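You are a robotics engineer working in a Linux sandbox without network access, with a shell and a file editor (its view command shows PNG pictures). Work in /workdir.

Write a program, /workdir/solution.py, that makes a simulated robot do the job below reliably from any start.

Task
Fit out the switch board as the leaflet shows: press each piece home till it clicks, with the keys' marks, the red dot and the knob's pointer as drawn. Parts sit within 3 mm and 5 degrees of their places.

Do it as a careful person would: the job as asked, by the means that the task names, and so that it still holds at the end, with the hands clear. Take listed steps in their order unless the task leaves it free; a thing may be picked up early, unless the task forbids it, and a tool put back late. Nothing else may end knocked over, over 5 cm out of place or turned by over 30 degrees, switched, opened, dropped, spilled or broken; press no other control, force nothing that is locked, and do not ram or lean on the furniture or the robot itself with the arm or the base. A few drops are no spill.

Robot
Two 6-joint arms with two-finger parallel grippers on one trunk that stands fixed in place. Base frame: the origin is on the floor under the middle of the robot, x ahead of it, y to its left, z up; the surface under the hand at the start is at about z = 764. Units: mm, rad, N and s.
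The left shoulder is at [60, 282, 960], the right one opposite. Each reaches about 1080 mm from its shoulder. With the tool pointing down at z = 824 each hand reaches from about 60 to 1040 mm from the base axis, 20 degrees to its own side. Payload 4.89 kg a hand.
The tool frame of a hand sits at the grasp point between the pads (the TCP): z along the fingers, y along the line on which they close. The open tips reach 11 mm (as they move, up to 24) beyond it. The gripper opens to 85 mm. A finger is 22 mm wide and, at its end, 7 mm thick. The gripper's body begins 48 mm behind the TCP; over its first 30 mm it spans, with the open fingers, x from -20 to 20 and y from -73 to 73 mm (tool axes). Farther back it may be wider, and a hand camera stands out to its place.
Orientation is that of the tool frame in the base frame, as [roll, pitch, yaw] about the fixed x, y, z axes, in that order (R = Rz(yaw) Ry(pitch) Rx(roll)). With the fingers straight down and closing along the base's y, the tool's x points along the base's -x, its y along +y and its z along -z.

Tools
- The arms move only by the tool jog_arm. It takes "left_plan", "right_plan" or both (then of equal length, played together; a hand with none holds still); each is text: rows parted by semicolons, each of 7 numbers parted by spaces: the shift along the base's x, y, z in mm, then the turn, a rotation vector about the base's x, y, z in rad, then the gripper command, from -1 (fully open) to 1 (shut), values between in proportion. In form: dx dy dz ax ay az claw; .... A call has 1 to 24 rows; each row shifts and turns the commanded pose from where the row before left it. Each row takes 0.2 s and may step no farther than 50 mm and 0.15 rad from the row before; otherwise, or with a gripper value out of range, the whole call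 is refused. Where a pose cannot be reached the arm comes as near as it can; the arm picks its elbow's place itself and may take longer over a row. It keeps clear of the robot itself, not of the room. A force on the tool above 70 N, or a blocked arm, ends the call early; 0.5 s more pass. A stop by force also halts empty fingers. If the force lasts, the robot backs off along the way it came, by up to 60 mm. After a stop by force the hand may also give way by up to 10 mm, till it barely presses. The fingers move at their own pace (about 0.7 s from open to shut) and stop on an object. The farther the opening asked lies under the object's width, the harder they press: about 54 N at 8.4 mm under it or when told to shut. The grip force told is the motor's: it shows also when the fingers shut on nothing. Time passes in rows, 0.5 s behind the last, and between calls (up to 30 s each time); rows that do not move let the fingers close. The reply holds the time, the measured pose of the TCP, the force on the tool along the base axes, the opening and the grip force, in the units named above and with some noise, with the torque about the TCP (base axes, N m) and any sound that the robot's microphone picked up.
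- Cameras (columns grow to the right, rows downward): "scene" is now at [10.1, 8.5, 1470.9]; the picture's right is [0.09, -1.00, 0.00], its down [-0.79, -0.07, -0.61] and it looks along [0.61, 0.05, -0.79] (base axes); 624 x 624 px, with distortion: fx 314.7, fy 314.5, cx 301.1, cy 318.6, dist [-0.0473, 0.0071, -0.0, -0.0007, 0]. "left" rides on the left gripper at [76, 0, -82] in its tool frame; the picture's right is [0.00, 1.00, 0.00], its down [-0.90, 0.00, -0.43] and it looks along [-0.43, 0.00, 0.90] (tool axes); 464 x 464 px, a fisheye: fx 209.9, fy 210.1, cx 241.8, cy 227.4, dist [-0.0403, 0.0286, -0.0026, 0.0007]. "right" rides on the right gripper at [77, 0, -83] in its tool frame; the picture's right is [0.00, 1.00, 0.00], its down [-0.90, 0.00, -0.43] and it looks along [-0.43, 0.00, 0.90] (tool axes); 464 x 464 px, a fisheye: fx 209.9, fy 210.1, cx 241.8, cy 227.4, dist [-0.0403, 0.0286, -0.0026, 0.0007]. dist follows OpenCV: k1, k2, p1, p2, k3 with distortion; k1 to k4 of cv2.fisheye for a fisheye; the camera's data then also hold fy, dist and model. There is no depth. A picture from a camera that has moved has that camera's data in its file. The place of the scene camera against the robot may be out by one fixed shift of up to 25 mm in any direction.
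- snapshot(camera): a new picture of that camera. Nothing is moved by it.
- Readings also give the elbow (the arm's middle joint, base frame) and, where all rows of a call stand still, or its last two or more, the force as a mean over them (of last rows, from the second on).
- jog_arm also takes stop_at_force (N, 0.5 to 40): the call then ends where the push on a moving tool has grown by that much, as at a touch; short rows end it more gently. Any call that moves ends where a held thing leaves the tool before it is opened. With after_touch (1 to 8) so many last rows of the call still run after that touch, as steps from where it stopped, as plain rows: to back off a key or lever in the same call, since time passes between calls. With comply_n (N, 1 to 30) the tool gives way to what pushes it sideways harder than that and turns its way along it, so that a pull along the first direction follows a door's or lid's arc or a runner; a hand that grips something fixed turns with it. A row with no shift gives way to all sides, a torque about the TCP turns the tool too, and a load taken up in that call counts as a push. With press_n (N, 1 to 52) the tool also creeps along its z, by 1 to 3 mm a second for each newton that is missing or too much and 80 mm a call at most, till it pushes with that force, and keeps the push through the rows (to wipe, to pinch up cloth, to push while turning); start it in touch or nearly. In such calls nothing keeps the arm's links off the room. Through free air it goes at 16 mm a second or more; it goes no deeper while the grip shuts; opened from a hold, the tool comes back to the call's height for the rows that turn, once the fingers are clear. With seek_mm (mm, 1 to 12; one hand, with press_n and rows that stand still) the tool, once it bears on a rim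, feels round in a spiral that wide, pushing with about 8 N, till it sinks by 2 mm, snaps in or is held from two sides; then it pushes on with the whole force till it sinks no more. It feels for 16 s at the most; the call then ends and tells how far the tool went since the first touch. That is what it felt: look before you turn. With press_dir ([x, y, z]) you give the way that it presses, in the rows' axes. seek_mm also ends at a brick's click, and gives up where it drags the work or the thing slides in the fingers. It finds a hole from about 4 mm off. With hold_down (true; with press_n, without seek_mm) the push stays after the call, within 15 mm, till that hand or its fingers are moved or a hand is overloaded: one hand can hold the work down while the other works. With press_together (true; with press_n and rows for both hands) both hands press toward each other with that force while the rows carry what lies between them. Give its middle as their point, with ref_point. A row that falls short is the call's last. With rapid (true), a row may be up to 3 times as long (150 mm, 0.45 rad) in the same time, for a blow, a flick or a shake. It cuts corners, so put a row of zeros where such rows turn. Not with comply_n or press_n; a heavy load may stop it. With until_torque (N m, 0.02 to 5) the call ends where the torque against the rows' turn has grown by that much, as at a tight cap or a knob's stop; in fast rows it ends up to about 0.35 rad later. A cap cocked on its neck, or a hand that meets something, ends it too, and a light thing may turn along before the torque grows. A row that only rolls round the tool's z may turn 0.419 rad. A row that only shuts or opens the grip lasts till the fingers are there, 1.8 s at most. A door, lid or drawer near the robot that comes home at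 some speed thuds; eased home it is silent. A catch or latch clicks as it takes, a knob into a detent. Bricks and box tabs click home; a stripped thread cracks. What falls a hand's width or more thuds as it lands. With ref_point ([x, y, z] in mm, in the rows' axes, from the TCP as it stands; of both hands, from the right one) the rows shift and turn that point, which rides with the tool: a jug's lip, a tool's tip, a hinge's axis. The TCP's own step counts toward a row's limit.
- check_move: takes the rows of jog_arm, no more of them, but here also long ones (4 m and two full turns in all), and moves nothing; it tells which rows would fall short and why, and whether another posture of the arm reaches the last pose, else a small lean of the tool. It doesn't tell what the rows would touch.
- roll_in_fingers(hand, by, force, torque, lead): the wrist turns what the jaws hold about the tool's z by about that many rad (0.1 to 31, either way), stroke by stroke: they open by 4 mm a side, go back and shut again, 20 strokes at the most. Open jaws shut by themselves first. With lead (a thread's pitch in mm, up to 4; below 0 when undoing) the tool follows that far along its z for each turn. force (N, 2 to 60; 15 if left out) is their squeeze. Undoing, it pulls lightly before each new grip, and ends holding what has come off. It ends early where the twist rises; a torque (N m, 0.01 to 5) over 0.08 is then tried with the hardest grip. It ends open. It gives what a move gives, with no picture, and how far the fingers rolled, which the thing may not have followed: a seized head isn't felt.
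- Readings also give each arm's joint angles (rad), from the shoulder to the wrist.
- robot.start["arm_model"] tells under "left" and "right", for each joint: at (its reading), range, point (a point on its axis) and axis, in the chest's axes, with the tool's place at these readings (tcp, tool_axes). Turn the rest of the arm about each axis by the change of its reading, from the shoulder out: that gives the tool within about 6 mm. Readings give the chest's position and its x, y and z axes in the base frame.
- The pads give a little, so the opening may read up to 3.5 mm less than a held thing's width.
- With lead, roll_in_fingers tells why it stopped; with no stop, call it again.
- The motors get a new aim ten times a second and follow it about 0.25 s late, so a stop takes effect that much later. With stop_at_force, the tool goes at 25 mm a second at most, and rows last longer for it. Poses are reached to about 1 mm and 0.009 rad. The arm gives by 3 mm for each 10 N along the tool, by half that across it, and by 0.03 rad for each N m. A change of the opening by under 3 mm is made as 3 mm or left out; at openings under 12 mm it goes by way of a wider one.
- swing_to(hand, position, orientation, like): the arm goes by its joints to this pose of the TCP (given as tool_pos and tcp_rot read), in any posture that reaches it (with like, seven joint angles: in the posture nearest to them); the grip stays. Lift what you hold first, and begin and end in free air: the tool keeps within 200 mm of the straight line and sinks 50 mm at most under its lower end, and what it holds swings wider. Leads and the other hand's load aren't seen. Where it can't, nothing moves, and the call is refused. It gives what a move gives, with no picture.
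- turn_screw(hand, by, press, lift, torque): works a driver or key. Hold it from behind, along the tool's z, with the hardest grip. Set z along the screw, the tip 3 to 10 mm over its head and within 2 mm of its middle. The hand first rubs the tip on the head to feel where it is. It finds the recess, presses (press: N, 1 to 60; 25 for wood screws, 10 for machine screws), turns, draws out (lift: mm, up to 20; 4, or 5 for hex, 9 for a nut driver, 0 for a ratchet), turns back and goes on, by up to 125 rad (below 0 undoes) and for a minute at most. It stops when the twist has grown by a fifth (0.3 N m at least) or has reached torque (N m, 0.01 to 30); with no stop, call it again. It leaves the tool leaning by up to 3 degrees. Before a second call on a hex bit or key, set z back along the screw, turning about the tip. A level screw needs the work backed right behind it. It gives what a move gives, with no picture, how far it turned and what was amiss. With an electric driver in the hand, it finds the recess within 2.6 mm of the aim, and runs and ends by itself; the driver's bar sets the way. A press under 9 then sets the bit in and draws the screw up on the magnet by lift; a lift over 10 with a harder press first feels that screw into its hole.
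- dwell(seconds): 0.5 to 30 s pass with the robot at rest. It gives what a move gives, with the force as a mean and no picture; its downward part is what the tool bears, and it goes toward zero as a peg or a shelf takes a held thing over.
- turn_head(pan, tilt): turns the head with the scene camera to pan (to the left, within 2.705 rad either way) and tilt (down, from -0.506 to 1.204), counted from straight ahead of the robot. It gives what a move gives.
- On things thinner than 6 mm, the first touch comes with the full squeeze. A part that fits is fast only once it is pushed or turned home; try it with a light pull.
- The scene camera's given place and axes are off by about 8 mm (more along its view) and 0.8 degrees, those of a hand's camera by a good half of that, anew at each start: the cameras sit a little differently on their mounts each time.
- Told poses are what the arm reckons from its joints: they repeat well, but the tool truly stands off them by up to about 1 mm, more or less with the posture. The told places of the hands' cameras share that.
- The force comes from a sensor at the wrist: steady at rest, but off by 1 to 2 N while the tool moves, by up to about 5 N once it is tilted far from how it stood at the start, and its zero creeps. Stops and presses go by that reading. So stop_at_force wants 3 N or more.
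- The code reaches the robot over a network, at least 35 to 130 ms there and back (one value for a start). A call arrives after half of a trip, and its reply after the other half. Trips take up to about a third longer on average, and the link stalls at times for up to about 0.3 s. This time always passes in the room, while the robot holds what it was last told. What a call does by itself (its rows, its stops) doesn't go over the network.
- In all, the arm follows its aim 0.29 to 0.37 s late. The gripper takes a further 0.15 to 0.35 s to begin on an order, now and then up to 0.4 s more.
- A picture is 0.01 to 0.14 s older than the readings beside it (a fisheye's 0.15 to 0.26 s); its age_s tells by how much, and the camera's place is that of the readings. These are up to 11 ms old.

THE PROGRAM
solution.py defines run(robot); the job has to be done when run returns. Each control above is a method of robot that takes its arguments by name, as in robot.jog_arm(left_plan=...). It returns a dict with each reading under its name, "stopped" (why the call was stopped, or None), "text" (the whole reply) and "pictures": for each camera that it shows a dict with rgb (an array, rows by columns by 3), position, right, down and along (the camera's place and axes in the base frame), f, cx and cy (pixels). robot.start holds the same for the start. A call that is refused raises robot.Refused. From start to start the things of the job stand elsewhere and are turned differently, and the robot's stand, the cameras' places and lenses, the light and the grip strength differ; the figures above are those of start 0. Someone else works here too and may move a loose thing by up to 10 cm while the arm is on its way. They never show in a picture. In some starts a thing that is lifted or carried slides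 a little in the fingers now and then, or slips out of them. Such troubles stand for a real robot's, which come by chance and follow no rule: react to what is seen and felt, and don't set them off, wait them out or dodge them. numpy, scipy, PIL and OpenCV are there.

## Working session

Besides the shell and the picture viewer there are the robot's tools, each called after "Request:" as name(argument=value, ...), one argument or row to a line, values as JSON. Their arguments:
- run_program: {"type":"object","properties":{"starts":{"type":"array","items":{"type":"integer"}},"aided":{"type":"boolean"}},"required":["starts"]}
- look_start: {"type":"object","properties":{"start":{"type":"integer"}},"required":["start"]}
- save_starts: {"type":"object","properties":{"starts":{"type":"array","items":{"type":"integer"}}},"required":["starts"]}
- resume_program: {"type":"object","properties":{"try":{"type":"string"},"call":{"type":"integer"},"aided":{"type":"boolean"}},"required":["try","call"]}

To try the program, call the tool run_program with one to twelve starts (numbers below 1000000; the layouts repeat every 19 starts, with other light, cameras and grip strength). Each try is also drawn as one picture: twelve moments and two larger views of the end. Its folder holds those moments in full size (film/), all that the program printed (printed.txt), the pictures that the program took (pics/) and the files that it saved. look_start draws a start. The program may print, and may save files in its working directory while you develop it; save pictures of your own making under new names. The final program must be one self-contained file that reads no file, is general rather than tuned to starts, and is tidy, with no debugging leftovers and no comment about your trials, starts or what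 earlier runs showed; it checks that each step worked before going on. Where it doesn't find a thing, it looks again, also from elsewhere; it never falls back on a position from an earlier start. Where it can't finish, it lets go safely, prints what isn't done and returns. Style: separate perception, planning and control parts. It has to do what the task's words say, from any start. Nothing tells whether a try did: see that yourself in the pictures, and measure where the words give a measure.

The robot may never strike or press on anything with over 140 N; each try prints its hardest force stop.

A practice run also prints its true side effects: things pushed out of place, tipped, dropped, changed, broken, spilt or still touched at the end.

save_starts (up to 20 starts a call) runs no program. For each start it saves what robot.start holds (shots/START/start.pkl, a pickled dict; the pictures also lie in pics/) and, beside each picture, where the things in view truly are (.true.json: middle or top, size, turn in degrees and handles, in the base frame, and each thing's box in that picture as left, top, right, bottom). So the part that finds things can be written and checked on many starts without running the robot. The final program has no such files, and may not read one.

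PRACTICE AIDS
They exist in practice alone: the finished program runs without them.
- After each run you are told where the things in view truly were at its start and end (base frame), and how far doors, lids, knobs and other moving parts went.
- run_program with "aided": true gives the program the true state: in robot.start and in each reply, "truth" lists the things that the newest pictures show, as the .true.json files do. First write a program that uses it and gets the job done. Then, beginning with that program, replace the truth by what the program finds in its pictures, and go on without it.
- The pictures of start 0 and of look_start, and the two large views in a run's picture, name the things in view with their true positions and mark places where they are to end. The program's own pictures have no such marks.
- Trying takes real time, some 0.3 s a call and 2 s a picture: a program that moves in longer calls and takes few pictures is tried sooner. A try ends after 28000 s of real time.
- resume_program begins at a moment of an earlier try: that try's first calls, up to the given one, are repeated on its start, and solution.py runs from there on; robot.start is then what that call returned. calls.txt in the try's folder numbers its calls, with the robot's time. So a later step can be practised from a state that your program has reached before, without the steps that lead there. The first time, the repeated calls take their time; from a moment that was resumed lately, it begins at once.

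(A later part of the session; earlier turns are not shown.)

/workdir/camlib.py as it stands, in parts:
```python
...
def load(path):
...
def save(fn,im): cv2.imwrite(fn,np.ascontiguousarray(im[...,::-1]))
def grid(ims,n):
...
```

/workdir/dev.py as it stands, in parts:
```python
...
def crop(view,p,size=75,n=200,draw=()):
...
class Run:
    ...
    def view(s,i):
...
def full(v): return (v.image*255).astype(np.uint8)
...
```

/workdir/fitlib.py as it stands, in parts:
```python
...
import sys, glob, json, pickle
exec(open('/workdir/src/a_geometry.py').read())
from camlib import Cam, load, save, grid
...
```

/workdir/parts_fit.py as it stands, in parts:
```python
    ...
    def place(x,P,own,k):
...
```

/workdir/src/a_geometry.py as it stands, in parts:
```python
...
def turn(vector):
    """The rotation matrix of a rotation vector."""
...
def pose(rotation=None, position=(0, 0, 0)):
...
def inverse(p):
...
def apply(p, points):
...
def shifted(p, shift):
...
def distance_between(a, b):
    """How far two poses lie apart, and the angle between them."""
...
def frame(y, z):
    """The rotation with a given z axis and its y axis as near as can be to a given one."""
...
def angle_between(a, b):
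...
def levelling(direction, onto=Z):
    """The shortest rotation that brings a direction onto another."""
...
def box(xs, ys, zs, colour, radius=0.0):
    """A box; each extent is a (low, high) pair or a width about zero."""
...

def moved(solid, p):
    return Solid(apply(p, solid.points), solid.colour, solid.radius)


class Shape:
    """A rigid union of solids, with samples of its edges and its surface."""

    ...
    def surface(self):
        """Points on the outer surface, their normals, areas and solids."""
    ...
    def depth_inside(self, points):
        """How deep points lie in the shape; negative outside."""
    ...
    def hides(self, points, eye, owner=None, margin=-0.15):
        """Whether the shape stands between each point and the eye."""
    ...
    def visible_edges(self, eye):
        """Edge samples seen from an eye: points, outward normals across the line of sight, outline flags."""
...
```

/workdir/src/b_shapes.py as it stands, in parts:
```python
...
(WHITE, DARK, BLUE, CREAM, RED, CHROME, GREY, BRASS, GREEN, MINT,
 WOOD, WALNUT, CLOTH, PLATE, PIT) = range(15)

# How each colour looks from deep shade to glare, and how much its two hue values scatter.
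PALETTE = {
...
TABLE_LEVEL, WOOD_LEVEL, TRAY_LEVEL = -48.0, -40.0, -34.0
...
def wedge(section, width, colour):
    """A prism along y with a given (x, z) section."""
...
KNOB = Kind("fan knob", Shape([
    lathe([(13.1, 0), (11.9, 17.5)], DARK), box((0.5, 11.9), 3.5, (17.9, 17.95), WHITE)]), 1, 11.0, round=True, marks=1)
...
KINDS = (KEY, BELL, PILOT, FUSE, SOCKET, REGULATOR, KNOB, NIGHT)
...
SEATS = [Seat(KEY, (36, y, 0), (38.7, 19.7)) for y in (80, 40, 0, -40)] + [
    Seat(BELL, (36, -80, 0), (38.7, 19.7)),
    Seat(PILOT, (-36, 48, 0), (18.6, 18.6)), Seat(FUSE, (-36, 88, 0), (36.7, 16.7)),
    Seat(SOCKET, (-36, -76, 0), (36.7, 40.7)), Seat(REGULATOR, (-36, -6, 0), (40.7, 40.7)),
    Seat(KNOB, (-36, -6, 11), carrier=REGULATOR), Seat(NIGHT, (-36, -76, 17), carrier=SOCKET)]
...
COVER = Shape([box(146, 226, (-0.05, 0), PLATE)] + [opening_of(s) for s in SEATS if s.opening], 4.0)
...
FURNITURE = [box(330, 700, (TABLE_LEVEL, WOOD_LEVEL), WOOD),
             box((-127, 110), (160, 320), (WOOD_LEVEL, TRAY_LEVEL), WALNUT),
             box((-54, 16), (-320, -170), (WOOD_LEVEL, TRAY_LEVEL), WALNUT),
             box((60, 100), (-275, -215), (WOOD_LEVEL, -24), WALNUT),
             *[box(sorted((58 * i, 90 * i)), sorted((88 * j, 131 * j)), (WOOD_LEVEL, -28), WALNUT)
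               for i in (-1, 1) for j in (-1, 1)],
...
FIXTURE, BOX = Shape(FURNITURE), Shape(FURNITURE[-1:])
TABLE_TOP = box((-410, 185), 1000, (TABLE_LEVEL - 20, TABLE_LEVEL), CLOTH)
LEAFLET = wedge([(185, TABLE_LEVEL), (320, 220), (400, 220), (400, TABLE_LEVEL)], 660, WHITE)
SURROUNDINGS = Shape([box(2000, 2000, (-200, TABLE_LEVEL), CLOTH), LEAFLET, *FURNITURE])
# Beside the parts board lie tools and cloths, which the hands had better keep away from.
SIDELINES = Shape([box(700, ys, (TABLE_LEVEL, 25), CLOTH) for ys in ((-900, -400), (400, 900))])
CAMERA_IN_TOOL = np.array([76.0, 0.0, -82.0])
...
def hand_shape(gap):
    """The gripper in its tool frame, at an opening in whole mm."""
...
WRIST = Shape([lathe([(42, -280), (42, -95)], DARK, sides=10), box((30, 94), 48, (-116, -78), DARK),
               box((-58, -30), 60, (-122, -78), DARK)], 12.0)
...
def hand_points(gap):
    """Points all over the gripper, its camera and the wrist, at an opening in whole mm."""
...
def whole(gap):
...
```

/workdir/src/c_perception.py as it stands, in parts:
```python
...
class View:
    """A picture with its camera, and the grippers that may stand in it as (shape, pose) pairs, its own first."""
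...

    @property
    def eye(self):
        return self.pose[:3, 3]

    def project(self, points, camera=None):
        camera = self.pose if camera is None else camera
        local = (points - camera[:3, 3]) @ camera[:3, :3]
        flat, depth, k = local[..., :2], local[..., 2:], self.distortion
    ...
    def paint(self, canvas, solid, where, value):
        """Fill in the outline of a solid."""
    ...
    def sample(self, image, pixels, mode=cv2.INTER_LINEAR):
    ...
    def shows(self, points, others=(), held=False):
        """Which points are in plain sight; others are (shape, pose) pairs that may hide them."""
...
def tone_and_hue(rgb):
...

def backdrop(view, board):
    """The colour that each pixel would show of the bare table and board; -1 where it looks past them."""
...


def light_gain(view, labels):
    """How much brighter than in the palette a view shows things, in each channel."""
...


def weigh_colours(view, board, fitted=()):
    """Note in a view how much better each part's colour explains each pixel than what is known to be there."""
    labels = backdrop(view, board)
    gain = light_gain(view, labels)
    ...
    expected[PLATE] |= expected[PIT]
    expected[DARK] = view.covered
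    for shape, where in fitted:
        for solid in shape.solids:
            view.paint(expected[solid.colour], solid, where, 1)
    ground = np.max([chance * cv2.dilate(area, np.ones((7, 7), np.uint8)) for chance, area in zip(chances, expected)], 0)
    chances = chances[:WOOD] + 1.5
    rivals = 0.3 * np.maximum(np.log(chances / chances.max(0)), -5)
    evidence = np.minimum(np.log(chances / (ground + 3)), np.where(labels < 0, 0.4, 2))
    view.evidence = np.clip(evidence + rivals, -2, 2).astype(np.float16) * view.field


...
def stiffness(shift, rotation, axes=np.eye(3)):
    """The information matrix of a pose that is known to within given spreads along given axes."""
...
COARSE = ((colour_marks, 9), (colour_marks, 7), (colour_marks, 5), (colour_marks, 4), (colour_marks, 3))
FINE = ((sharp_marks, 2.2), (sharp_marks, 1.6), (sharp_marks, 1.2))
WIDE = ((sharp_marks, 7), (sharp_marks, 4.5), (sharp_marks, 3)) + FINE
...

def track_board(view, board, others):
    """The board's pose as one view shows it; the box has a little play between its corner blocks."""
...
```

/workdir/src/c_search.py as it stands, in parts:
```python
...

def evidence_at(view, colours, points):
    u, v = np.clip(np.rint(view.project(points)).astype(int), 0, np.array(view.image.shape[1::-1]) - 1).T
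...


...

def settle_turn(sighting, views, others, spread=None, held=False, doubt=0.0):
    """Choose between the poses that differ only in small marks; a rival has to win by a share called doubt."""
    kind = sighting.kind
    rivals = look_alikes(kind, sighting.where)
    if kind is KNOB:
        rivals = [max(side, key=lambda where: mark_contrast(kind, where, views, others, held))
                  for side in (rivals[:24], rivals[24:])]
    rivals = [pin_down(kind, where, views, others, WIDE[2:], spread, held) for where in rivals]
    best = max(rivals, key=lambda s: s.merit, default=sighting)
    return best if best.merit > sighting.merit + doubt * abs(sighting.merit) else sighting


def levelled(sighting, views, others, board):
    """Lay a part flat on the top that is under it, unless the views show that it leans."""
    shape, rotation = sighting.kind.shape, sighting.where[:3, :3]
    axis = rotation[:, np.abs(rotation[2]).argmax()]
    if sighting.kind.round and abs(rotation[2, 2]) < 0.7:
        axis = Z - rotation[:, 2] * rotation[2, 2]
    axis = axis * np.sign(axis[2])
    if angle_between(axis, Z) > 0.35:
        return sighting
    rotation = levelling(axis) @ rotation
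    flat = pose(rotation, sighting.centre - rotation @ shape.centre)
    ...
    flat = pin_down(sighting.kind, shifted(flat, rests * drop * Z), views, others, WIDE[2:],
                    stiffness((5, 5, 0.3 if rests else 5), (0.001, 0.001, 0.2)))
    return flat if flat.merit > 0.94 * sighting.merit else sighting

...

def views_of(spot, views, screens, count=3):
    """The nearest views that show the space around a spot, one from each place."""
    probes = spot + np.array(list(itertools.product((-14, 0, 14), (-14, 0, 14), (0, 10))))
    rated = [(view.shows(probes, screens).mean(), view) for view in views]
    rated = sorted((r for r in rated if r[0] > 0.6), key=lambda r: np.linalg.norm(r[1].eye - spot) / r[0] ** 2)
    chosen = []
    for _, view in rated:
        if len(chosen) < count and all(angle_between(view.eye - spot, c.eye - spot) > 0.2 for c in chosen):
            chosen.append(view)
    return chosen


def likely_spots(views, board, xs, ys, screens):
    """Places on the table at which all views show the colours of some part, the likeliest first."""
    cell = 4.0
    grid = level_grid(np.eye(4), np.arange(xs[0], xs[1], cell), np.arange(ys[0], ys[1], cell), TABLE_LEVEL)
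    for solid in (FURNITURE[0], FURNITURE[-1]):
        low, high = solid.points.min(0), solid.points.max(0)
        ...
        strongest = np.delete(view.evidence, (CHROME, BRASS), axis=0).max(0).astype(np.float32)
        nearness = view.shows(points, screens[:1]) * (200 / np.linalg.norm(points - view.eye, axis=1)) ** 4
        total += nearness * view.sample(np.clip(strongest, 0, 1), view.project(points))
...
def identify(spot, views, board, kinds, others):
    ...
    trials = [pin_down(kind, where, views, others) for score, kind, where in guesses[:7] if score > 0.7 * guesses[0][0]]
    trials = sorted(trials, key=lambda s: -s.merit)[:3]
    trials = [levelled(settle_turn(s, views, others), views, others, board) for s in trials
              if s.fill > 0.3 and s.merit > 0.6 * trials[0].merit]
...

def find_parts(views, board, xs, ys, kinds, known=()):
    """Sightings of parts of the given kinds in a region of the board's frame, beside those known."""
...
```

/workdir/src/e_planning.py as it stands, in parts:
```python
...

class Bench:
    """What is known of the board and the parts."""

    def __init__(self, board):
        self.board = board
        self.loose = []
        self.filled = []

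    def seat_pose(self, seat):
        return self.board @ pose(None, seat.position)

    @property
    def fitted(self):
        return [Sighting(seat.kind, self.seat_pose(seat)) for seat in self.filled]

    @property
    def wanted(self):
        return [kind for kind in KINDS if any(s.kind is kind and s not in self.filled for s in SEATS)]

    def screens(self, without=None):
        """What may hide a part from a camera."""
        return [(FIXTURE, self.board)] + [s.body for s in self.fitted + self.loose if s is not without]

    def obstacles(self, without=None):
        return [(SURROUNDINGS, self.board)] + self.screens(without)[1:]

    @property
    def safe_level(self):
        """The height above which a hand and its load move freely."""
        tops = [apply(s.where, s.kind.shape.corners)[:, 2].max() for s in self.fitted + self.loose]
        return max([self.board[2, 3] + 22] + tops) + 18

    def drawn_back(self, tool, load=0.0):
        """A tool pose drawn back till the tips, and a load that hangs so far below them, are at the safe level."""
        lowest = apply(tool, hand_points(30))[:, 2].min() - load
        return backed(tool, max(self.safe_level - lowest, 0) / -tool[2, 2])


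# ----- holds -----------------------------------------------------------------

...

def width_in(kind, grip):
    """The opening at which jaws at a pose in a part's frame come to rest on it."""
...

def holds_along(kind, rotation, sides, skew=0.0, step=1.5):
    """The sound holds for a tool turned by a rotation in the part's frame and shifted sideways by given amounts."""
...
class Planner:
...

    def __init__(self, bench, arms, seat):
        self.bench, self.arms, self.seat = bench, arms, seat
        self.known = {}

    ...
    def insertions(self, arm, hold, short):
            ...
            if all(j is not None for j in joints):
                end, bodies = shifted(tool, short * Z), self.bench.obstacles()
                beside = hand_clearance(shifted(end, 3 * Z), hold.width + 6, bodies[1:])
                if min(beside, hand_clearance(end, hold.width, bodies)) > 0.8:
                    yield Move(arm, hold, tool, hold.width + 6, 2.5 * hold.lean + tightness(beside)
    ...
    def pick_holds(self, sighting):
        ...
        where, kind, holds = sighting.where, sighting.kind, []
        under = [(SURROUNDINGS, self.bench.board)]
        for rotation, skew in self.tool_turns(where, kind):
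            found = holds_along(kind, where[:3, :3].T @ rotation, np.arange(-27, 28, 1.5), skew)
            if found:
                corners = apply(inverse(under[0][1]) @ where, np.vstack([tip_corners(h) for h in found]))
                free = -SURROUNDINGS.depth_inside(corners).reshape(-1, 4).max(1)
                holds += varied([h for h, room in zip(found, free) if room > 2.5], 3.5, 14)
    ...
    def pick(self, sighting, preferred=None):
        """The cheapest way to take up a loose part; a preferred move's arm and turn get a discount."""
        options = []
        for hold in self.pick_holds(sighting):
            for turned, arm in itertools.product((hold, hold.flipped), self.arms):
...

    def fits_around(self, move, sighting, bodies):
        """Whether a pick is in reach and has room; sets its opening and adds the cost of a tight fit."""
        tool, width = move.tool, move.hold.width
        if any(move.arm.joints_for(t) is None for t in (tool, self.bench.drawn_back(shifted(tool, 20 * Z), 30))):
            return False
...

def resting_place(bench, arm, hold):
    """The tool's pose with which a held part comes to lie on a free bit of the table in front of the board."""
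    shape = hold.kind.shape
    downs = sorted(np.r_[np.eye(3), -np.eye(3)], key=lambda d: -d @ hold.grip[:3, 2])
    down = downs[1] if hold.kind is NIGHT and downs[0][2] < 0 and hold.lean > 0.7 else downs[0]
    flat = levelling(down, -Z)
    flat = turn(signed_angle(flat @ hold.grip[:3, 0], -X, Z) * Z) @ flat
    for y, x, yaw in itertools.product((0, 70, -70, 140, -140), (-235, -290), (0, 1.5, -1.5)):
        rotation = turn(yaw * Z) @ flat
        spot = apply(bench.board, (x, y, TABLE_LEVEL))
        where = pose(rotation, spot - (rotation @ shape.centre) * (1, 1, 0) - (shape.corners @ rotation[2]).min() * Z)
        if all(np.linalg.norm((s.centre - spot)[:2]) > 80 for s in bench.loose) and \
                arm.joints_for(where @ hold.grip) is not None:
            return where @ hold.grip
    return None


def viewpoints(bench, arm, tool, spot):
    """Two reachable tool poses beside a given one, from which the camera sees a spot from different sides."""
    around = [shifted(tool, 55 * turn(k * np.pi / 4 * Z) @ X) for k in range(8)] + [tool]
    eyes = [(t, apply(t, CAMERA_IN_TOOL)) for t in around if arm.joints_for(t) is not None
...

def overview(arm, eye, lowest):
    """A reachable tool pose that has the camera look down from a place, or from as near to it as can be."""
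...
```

View /workdir/pics/a.png

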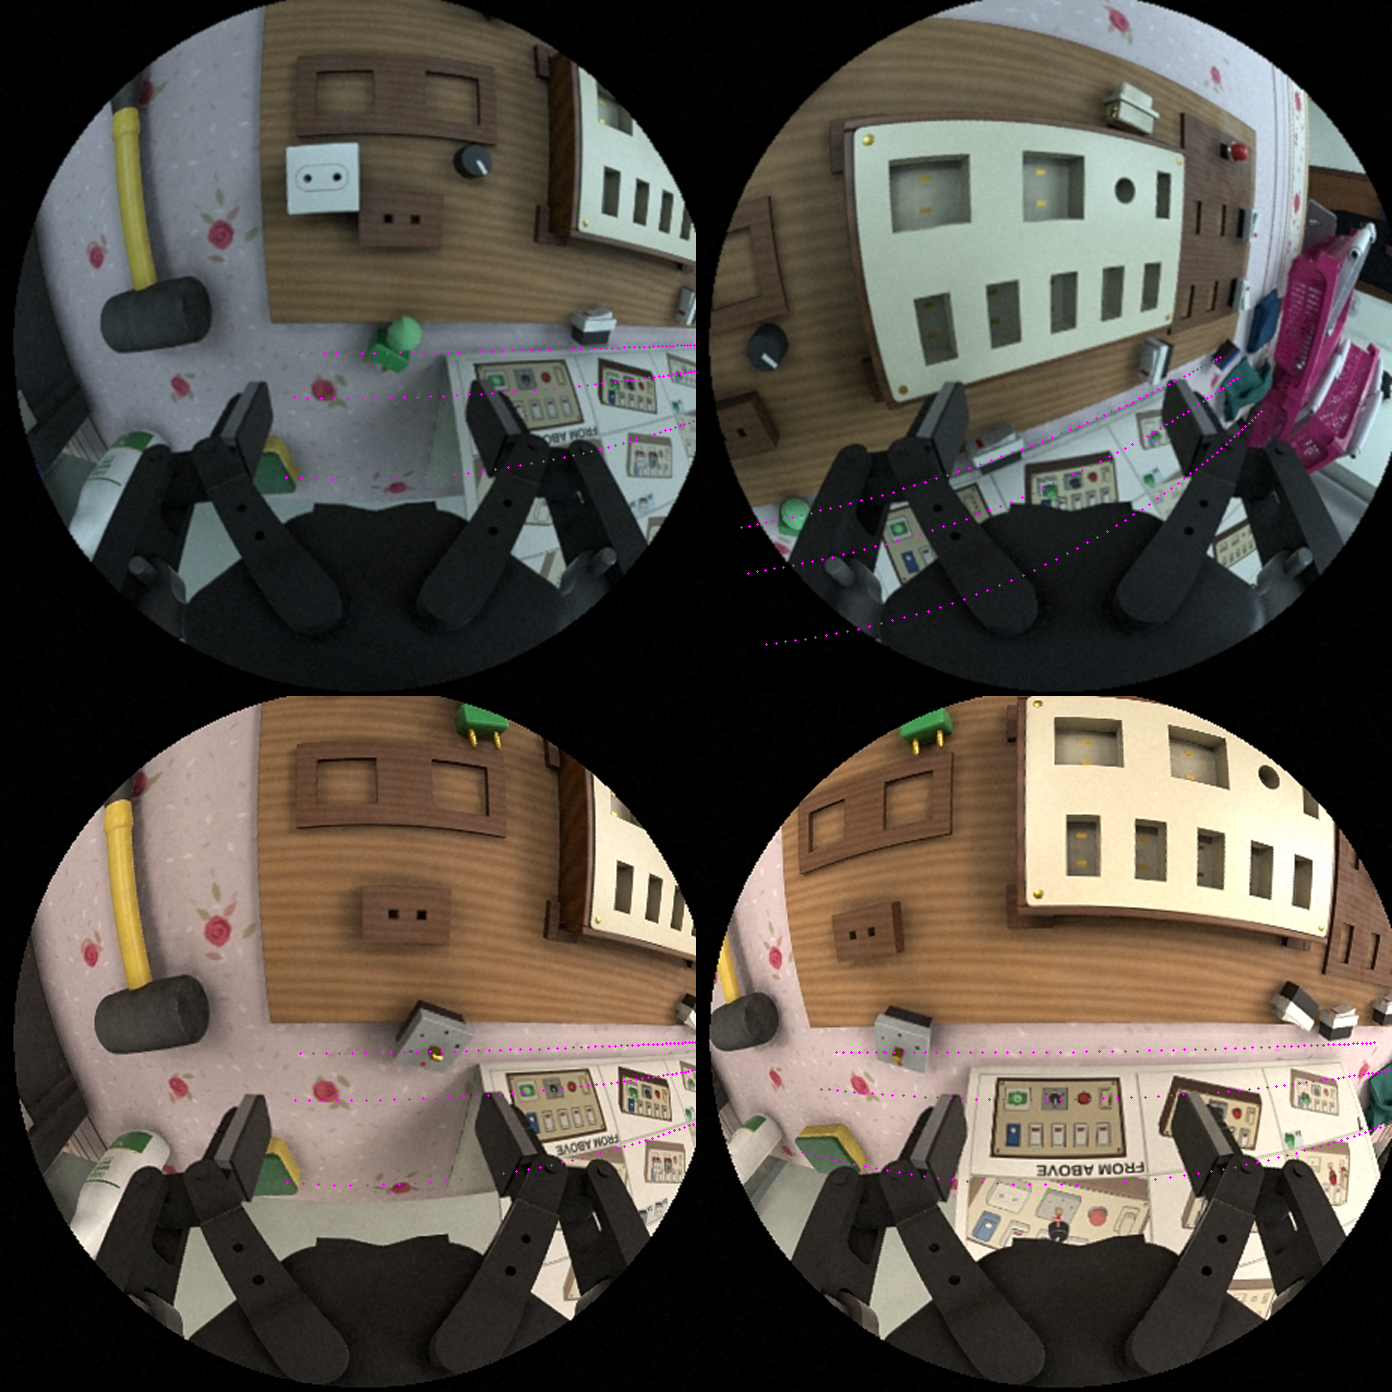

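```bash
cd /workdir && cp -r src src_v1 && python3 - <<'E'
import re
def sub(f,a,b,n=1):
    s=open(f).read(); assert s.count(a)>=1,(f,a); open(f,'w').write(s.replace(a,b) if n==0 else s.replace(a,b,n))
def cut(f,a,b,new=''):
    s=open(f).read(); i=s.index(a); j=s.index(b,i) if b else len(s); open(f,'w').write(s[:i]+new+s[j:])
cut('src/a_geometry.py','def moved(','class Shape:')
B='src/b_shapes.py'
cut(B,'TABLE_TOP = box','# Beside the parts board','''TABLE_TOP = box((-410, 370), 1000, (TABLE_LEVEL - 150, TABLE_LEVEL), CLOTH)
GROUND = Shape([box(2000, 2000, (-200, TABLE_LEVEL), CLOTH), *FURNITURE])
# The leaflet is a tent card behind the board.  Its shape has a margin all round.
LEAFLET_WIDTH = 420.0
LEAFLET = Shape([wedge([(189, TABLE_LEVEL), (286, 220), (320, 220), (410, TABLE_LEVEL)], LEAFLET_WIDTH + 26, UNKNOWN)])
''')
sub(B,''' WOOD, WALNUT, CLOTH, PLATE, PIT) = range(15)
''',''' WOOD, WALNUT, CLOTH, PLATE, PIT) = range(15)
UNKNOWN = -1
''')
C='src/c_perception.py'
cut(C,'def backdrop(','def light_gain','''def backdrop(view, bench):
    """The colour that each pixel would show of the bare table and board."""
    rays = view.rays @ view.pose[:3, :3].T
    labels, nearest = np.full(rays.shape[:2], UNKNOWN, np.int8), np.full(rays.shape[:2], np.inf)
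    for solids, where in (([TABLE_TOP, *FURNITURE, *COVER.solids], bench.board), (LEAFLET.solids, bench.leaflet)):
        eye, local = apply(inverse(where), view.eye), rays @ where[:3, :3]
        for solid in solids:
            low, high = ((bound - eye) / local for bound in (solid.points.min(0), solid.points.max(0)))
            enter, leave = np.minimum(low, high).max(2), np.maximum(low, high).min(2)
            hit = (enter < leave) & (leave > 0) & (enter < nearest)
            labels[hit], nearest[hit] = solid.colour, enter[hit]
    return cv2.resize(labels, view.image.shape[1::-1], interpolation=cv2.INTER_NEAREST)


''')
sub(C,'def weigh_colours(view, board, fitted=()):','def weigh_colours(view, bench):')
sub(C,'labels = backdrop(view, board)','labels = backdrop(view, bench)')
sub(C,'''    for shape, where in fitted:
        for solid in shape.solids:
            view.paint(expected[solid.colour], solid, where, 1)
''','')
sub(C,'np.where(labels < 0, 0.4, 2)','np.where(labels == UNKNOWN, 0.4, 2)')
cut(C,'def track_board(',None,'''def spot_leaflet(view, board):
    """The leaflet's pose behind the board: the stretch of its plane that is printed on and has a border at each end."""
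    cell = 3.0
    ys, heights = np.meshgrid(np.arange(-480, 481, cell), np.arange(15, 250, cell))
    face = apply(board, np.dstack([200 + 0.364 * heights, ys, TABLE_LEVEL + heights]))
    tone = tone_and_hue(view.sample(view.image, view.project(face)))[0]
    half = int(LEAFLET_WIDTH / 2 / cell)
    printed = ndimage.uniform_filter1d(np.minimum(np.abs(np.diff(tone, axis=0)), 0.06).mean(0), 2 * half)
    border = np.median((np.roll(tone, -2, axis=1) - np.roll(tone, 2, axis=1))[len(tone) // 2:], axis=0)
    border = np.clip(border, -0.15, 0.15)
    score = printed + 0.01 * (np.roll(border, half) - np.roll(border, -half))
    return board @ pose(None, (0, ys[0, half + score[half:-half].argmax()], 0))


def track_board(view, board, others):
    """The board's pose as one view shows it, or None if it is nowhere near the given one."""
    spread = stiffness((4.0, 4.0, 0.6), (0.0005, 0.0005, 0.02))
    best, most = None, 0.35
    for shift in itertools.product((0, -7, 7), (0, -7, 7), (0,)):
        start = shifted(board, shift)
        where = fit_pose(COVER, start, [view], WIDE, others, (start, spread))
        support, count = edge_support(COVER, where, [view], others)
        if support > most and count > 50:
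            best, most = where, support
        if most > 0.6:
            break
    return best
''')
E
grep -n "fitted" src/c_perception.py src/c_search.py; cat > t_a.py <<'E'
from dev import *
ims=[]
for s in range(19):
    st=pickle.load(open(f'shots/{s}/start.pkl','rb')); v=View(st['pictures']['scene'])
    board,m=spot_board(v,(700,0,812),300,np.radians(np.arange(-4,5,2)))
    L=spot_leaflet(v,board); print(s,(L[:3,3]-board[:3,3]).round(),end=' ')
    ims.append(crop(v,apply(board,(260,20,70)),760,300,[(Shape(LEAFLET.solids,12),L)]))
ims.append(ims[0]*0)
save('pics/a.png',grid(ims,5))
E
python3 t_a.py
```

```text
0 [  0. -24.   0.] 1 [ 0. 42.  0.] 2 [ 0. 15.  0.] 3 [ 0. -6.  0.] 4 [  0. 105.   0.] 5 [ 0. 60.  0.] 6 [  0. -15.   0.] 7 [ 0. 36.  0.] 8 [ 1. 36.  0.] 9 [ 0. 39.  0.] 10 [0. 0. 0.] 11 [-0.  6.  0.] 12 [ 0. 33.  0.] 13 [ 0. 51.  0.] 14 [ 0. 21.  0.] 15 [ 0. 51.  0.] 16 [   0. -192.    0.] 17 [ 0. 30.  0.] 18 [ 0. 36.  0.] 
```

View /workdir/pics/a.png

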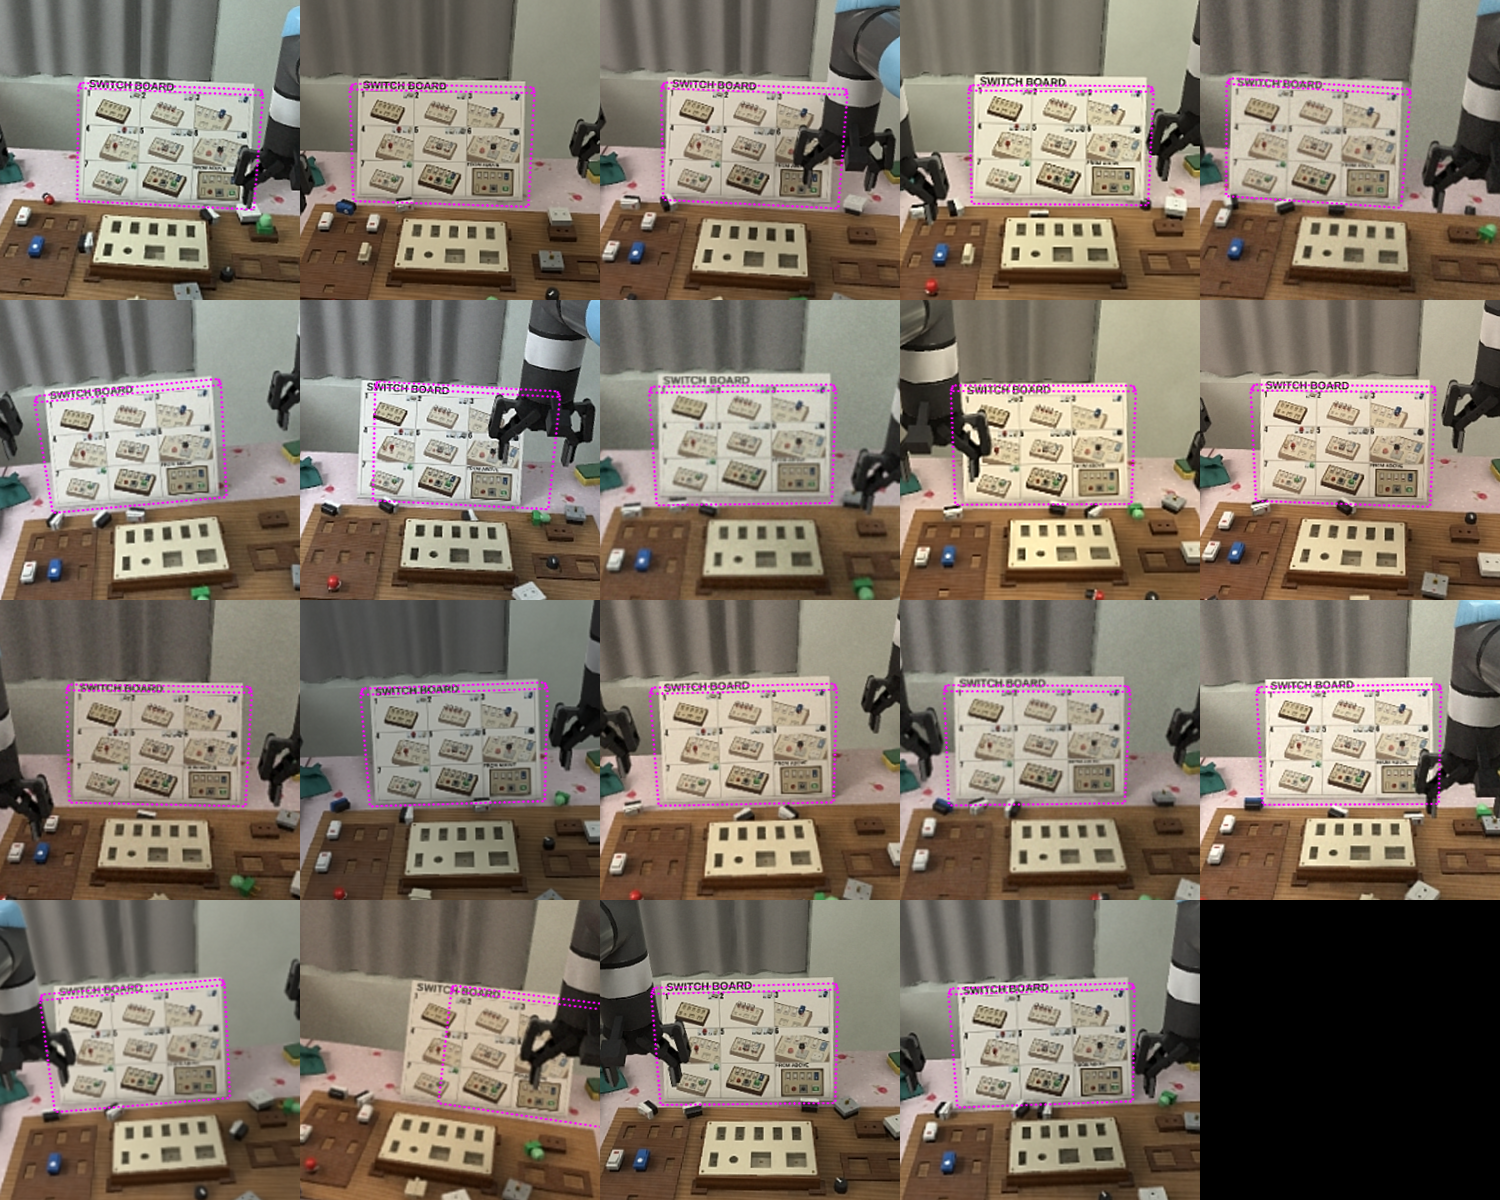

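```bash
cd /workdir && cat > ed.py <<'E'
def sub(f,a,b,n=1):
    s=open(f).read(); assert s.count(a)>=1,(f,a); open(f,'w').write(s.replace(a,b) if n==0 else s.replace(a,b,n))
def cut(f,a,b,new=''):
    s=open(f).read(); i=s.index(a); j=s.index(b,i) if b else len(s); open(f,'w').write(s[:i]+new+s[j:])
A,B,C,CS,D,EP,F='src/a_geometry.py src/b_shapes.py src/c_perception.py src/c_search.py src/d_kinematics.py src/e_planning.py src/f_control.py'.split()
E
python3 - <<'E'
from ed import *
sub(B,'(286, 220), (320, 220)','(320, 220), (350, 220)')
sub(B,'The leaflet is a tent card behind the board.','The leaflet leans on a stand behind the board.')
sub(C,'200 + 0.364 * heights','200 + 0.5 * heights')
sub(C,'''    expected[DARK] = view.covered
''','''    expected[DARK] = view.covered
    for part in bench.fitted:
        for solid in part.kind.shape.solids:
            view.paint(expected[solid.colour], solid, part.where, 1)
''')
# ---- search
sub(CS,'''    @property
    def credible(self):''','''    @property
    def fitness(self):
        """Like the merit, for one known part, but of use also where its colour does not stand out."""
        return self.support + 0.25 * self.fill + 0.5 * self.marked - 0.5 * self.leak

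    @property
    def credible(self):''')
sub(CS,'''def evidence_at(''','''class Bench:
    """What is known of the board, the leaflet and the parts."""

    def __init__(self, board, leaflet):
        self.board, self.leaflet = board, leaflet
        self.loose = []
        self.filled = []

    def seat_pose(self, seat):
        return self.board @ pose(None, seat.position)

    @property
    def fitted(self):
        return [Sighting(seat.kind, self.seat_pose(seat)) for seat in self.filled]

    def missing(self, kind):
        return sum(seat.kind is kind and seat not in self.filled for seat in SEATS)

    def parts(self, without=None):
        return [s.body for s in self.fitted + self.loose if s is not without]

    def screens(self, without=None):
        """What may hide a part from a camera."""
        return [(FIXTURE, self.board)] + self.parts(without)

    def obstacles(self, without=None):
        return [(GROUND, self.board), (LEAFLET, self.leaflet)] + self.parts(without)

    @property
    def safe_level(self):
        """The height above which a hand and its load move freely."""
        tops = [apply(where, shape.corners)[:, 2].max() for shape, where in self.parts()]
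        return max([self.board[2, 3] + 22] + tops) + 18


def evidence_at(''')
cut(CS,'def settle_turn(','def levelled(','''def settle_turn(sighting, views, others, spread=None, held=False, doubt=0.0):
    """Choose between the poses that differ only in small marks; a rival has to be fitter by more than a doubt."""
    kind = sighting.kind
    rivals = look_alikes(kind, sighting.where)
    if kind is KNOB:
        rivals = [max(side, key=lambda where: mark_contrast(kind, where, views, others, held))
                  for side in (rivals[:24], rivals[24:])]
    rivals = [pin_down(kind, where, views, others, WIDE[2:], spread, held) for where in rivals]
    best = max(rivals, key=lambda s: s.fitness, default=sighting)
    return best if best.fitness > sighting.fitness + doubt else sighting


def distinct(sightings):
    """The sightings that do not repeat an earlier one."""
    kept = []
    for s in sightings:
        if not any(s.kind is k.kind and np.all(distance_between(s.where, k.where) < np.array([2, 0.1])) for k in kept):
            kept.append(s)
    return kept


''')
sub(CS,'stiffness((5, 5, 0.3 if rests else 5)','stiffness((5, 5, 0.1 if rests else 5)')
cut(CS,'def views_of(','def likely_spots','''def views_of(spot, views, screens, count=3):
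    """Views that show the space around a spot from near by and from different sides."""
    probes = spot + np.array(list(itertools.product((-14, 0, 14), (-14, 0, 14), (0, 10))))
    shares = {view: view.shows(probes, screens).mean() for view in views}
    left, chosen = [view for view in views if shares[view] > 0.6], []

    def worth(view):
        apart = min([0.6] + [angle_between(view.eye - spot, c.eye - spot) for c in chosen])
        return shares[view] ** 2 * np.sqrt(apart) / np.linalg.norm(view.eye - spot)

    while left and len(chosen) < count:
        chosen.append(max(left, key=worth))
        left = [view for view in left if angle_between(view.eye - spot, chosen[-1].eye - spot) > 0.2]
    return chosen


''')
sub(CS,'view.shows(points, screens[:1])','view.shows(points, screens)')
cut(CS,'    trials = sorted(trials, key=lambda s: -s.merit)[:3]','    trials = [levelled','    trials = distinct(sorted(trials, key=lambda s: -s.merit))[:5]\n')
cut(CS,'def find_parts(',None,'''def find_parts(views, bench, xs, ys):
    """Sightings of parts that are still wanted, in a region of the board's frame."""
    board, fitted, found = bench.board, bench.fitted, []
    kinds = [kind for kind in KINDS if bench.missing(kind)]
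    screens = [(BOX, board), (LEAFLET, bench.leaflet)]
    for spot in likely_spots(views, board, xs, ys, screens):
        known = [s.body for s in fitted + found]
        if any(shape.depth_inside(apply(inverse(where), [spot]))[0] > -4 for shape, where in known):
            continue
        near = views_of(spot, views, screens + [s.body for s in fitted])
        if len(near) > 1:
            best = identify(spot, near, board, kinds, [(FIXTURE, board)] + known)
            if best is not None and best.credible:
                found.append(best)
    kept = []
    for sighting in sorted(found, key=lambda s: -s.merit):
        if not overlaps(sighting, [s.body for s in fitted + kept]):
            kept.append(sighting)
    return kept


def still_there(sighting, view, others):
    """Whether a newer view shows a part where it was sighted, as far as it shows that place."""
    points = apply(sighting.where, sighting.kind.shape.surface[0][::10])
    if view.shows(points, others).mean() < 0.25:
        return True
    seen = pin_down(sighting.kind, sighting.where, [view], others, FINE, stiffness(0.5, 0.02))
    return seen.fill > 0.1 and seen.support > 0.3


def refine(sighting, views, bench):
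    """The pose of a part once it is brought into line with closer views."""
    others = bench.screens(sighting)
    better = pin_down(sighting.kind, sighting.where, views, others, FINE)
    return levelled(settle_turn(better, views, others, doubt=0.02), views, others, bench.board).where


def find_held(kind, expected, tool, views, others):
    """A part between the jaws.  It may have slid and turned along the pads from where it is expected."""
    axes = tool[:3, :3]
    along_pads = stiffness((4.0, 1.0, 4.0), (0.04, 0.2, 0.04), axes)
    centre = apply(expected, kind.shape.centre)
    turns = np.array([turn(angle * axes[:, 1]) @ expected[:3, :3] for angle in np.arange(-0.8, 0.81, 0.1)])
    steps = np.arange(-15, 15.1, 1.5)
    shifts = np.array([x * axes[:, 0] + z * axes[:, 2] for x in steps for z in steps])
    scores = template_scores(kind, turns, np.tile(centre, (len(turns), 1)), shifts, views)
    k, j = np.unravel_index(scores.argmax(), scores.shape)
    guess = pose(turns[k], centre + shifts[j] - turns[k] @ kind.shape.centre)
    trials = [(expected, FINE), (shifted(expected, -4 * Z), WIDE[1:])]
    trials += itertools.product((expected, guess), (WIDE[1:], COARSE[2:] + FINE))
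    best = max((pin_down(kind, start, views, others, stages, along_pads, True) for start, stages in trials),
               key=lambda s: s.fitness)
    return settle_turn(best, views, others, along_pads, True, doubt=0.04)


def find_seated(kind, home, views, others):
    """The part that stands in a seat, home or not, if it is turned as it should be."""
    along = stiffness((0.3, 0.3, 3.0), 0.01)
    seen = max((pin_down(kind, shifted(home, height * Z), views, others, WIDE[2:], along) for height in (0, 2.5, 5, 8)),
               key=lambda s: s.support)
    shift, angle = distance_between(shifted(home, (seen.where[2, 3] - home[2, 3]) * Z), seen.where)
    if seen.support < 0.35 or shift > 2.5 or angle > 0.1:
        return None
    return None if settle_turn(seen, views, others, along, doubt=0.05).marked > seen.marked + 0.2 else seen
''')
# ---- planning
cut(EP,'class Bench:','# ----- holds','''def drawn_back(tool, level):
    """A tool pose drawn back along its fingers till the hand is above a level."""
    lowest = apply(tool, hand_points(30))[:, 2].min()
    return backed(tool, max(level - lowest, 0) / max(-tool[2, 2], 0.5))


''')
cut(EP,'def width_in(','def holds_along')
sub(EP,'''    def __init__(self, bench, arms, seat):
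        self.bench, self.arms, self.seat = bench, arms, seat
''','''    def __init__(self, bench, arms, seat, spurned=()):
        self.bench, self.arms, self.seat = bench, arms, seat
        self.spurned = spurned      # tool poses at which a pick has failed
''')
sub(EP,'''        under = [(SURROUNDINGS, self.bench.board)]
''','')
sub(EP,'inverse(under[0][1]) @ where','inverse(self.bench.board) @ where')
sub(EP,'-SURROUNDINGS.depth_inside','-GROUND.depth_inside')
sub(EP,'''                end, bodies = shifted(tool, short * Z), self.bench.obstacles()
                beside = hand_clearance(shifted(end, 3 * Z), hold.width + 6, bodies[1:])
                if min(beside, hand_clearance(end, hold.width, bodies)) > 0.8:''','''                end = shifted(tool, short * Z)
                beside = hand_clearance(shifted(end, 3 * Z), hold.width + 6, self.bench.parts())
                if min(beside, hand_clearance(end, hold.width, self.bench.obstacles())) > 0.8:''')
cut(EP,'        options = []\n        for hold in self.pick_holds','    def fits_around','''        options, upright = [], -0.8 * np.log(top_holds(sighting.kind)[0].firmness)
        for hold in self.pick_holds(sighting):
            ahead = 1 + upright if hold.lean > 0.45 else min(1 + upright, 2.5 * hold.lean - 0.8 * np.log(hold.firmness))
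            for turned, arm in itertools.product((hold, hold.flipped), self.arms):
                tool = sighting.where @ turned.grip
                cost = (0.8 * angle_between(tool[:3, 2], -Z) + 4 * hold.skew - 0.8 * np.log(hold.firmness)
                        + 0.0005 * np.linalg.norm(tool[:3, 3] - arm.points[0]))
                cost += sum(np.all(distance_between(tool, other) < np.array([8, 0.3])) for other in self.spurned)
                if preferred is not None:
                    cost += 0.25 * (arm is not preferred.arm) + 0.25 * (distance_between(tool, preferred.tool)[1] > 0.5)
                options.append((ahead, Move(arm, turned, tool, 0, cost)))
        best, bodies = None, self.bench.obstacles(sighting)
        for ahead, move in sorted(options, key=lambda option: option[0] + option[1].cost):
            if best is not None and move.cost + ahead + 0.1 > best.cost:
                break
            if self.fits_around(move, sighting, bodies) and (best is None or move.cost + ahead < best.cost):
                onward = self.insertion(move.arm, move.hold) or self.hand_over(move.arm, move.hold)
                move.cost += 4.0 if onward is None else onward.cost
                if best is None or move.cost < best.cost:
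                    best = move
        return best

''')
sub(EP,'self.bench.drawn_back(shifted(tool, 20 * Z), 30)','drawn_back(shifted(tool, 20 * Z), self.bench.safe_level + 25)')
cut(EP,'def resting_place(','def viewpoints','''def resting_place(bench, arm, hold):
    """The tool's pose with which a held part comes to lie on a free bit of the table in front of the board."""
    shape, fingers = hold.kind.shape, hold.grip[:3, 2]
    down = max(np.r_[np.eye(3), -np.eye(3)], key=lambda d: d @ fingers)
    flat = levelling(down + max(angle_between(down, fingers) / 0.45 - 1, 0) * fingers, -Z)
    flat = turn(signed_angle(flat @ hold.grip[:3, 0], -X, Z) * Z) @ flat
    side = np.sign(arm.points[0][1])
    for y, x, yaw in itertools.product((60, 130, -10, 200, -80), (-225, -280), (0, 1.5, -1.5)):
        rotation = turn(yaw * Z) @ flat
        spot = apply(bench.board, (x, side * y, TABLE_LEVEL))
        where = pose(rotation, spot - (rotation @ shape.centre) * (1, 1, 0) - (shape.corners @ rotation[2]).min() * Z)
        if all(np.linalg.norm((s.centre - spot)[:2]) > 80 for s in bench.loose) and \\
                arm.joints_for(where @ hold.grip) is not None:
            return where @ hold.grip
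    return None


# ----- places to look from ---------------------------------------------------

''')
sub(EP,'def viewpoints(bench, arm, tool, spot):','def viewpoints(bench, arm, tool, spot, phase):')
sub(EP,'turn(k * np.pi / 4 * Z) @ X) for k in range(8)] + [tool]','turn((phase + k * np.pi / 3) * Z) @ X) for k in range(6)] + [tool]')
sub(EP,'''def overview(arm''','''def lookout(bench, arm, body, tools, gap):
    """A tool pose from which a camera best sees a part from the side while the other hand goes through some poses."""
    shape, where = body
    spot, local = apply(where, shape.centre), inverse(tools[0])
    bodies = bench.obstacles() + [(part, tool) for tool in tools for part in (hand_shape(85), WRIST)]
    options = []
    for azimuth, elevation, distance in itertools.product(np.radians(np.arange(70, 171, 20)), (0.5, 0.7), (160, 195)):
        out = turn(np.sign(arm.points[0][1]) * azimuth * Z) @ X
        eye = spot + distance * (np.cos(elevation) * out + np.sin(elevation) * Z)
        edges = apply(where, shape.visible_edges(apply(inverse(where), eye))[0])
        share = 1 - hand_shape(whole(gap)).hides(apply(local, edges), apply(local, eye)).mean()
        apart = min(angle_between(eye - spot, apply(tools[0], CAMERA_IN_TOOL) - spot), 1.0)
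        for side in (1, -1):
            rotation = frame(side * out, -np.cos(0.55) * Z - np.sin(0.55) * out)
            options.append((share * apart * 160 / distance - 0.3 * elevation - 0.1 * (1 + rotation[0, 0]),
                            pose(rotation, eye - rotation @ CAMERA_IN_TOOL)))
    for _, tool in sorted(options, key=lambda option: -option[0]):
        if arm.joints_for(tool, 0.25) is not None and clearance(apply(tool, hand_points(0)), bodies, 20) > 18:
            return tool
    return None


def overview(arm''')
E
grep -n "SURROUNDINGS\|drawn_back\|wanted" src/*.py | grep -v f_control
```

```text
src/c_search.py:325:    """Sightings of parts that are still wanted, in a region of the board's frame."""
src/e_planning.py:25:def drawn_back(tool, level):
src/e_planning.py:301:        if any(move.arm.joints_for(t) is None for t in (tool, drawn_back(shifted(tool, 20 * Z), self.bench.safe_level + 25))):
```

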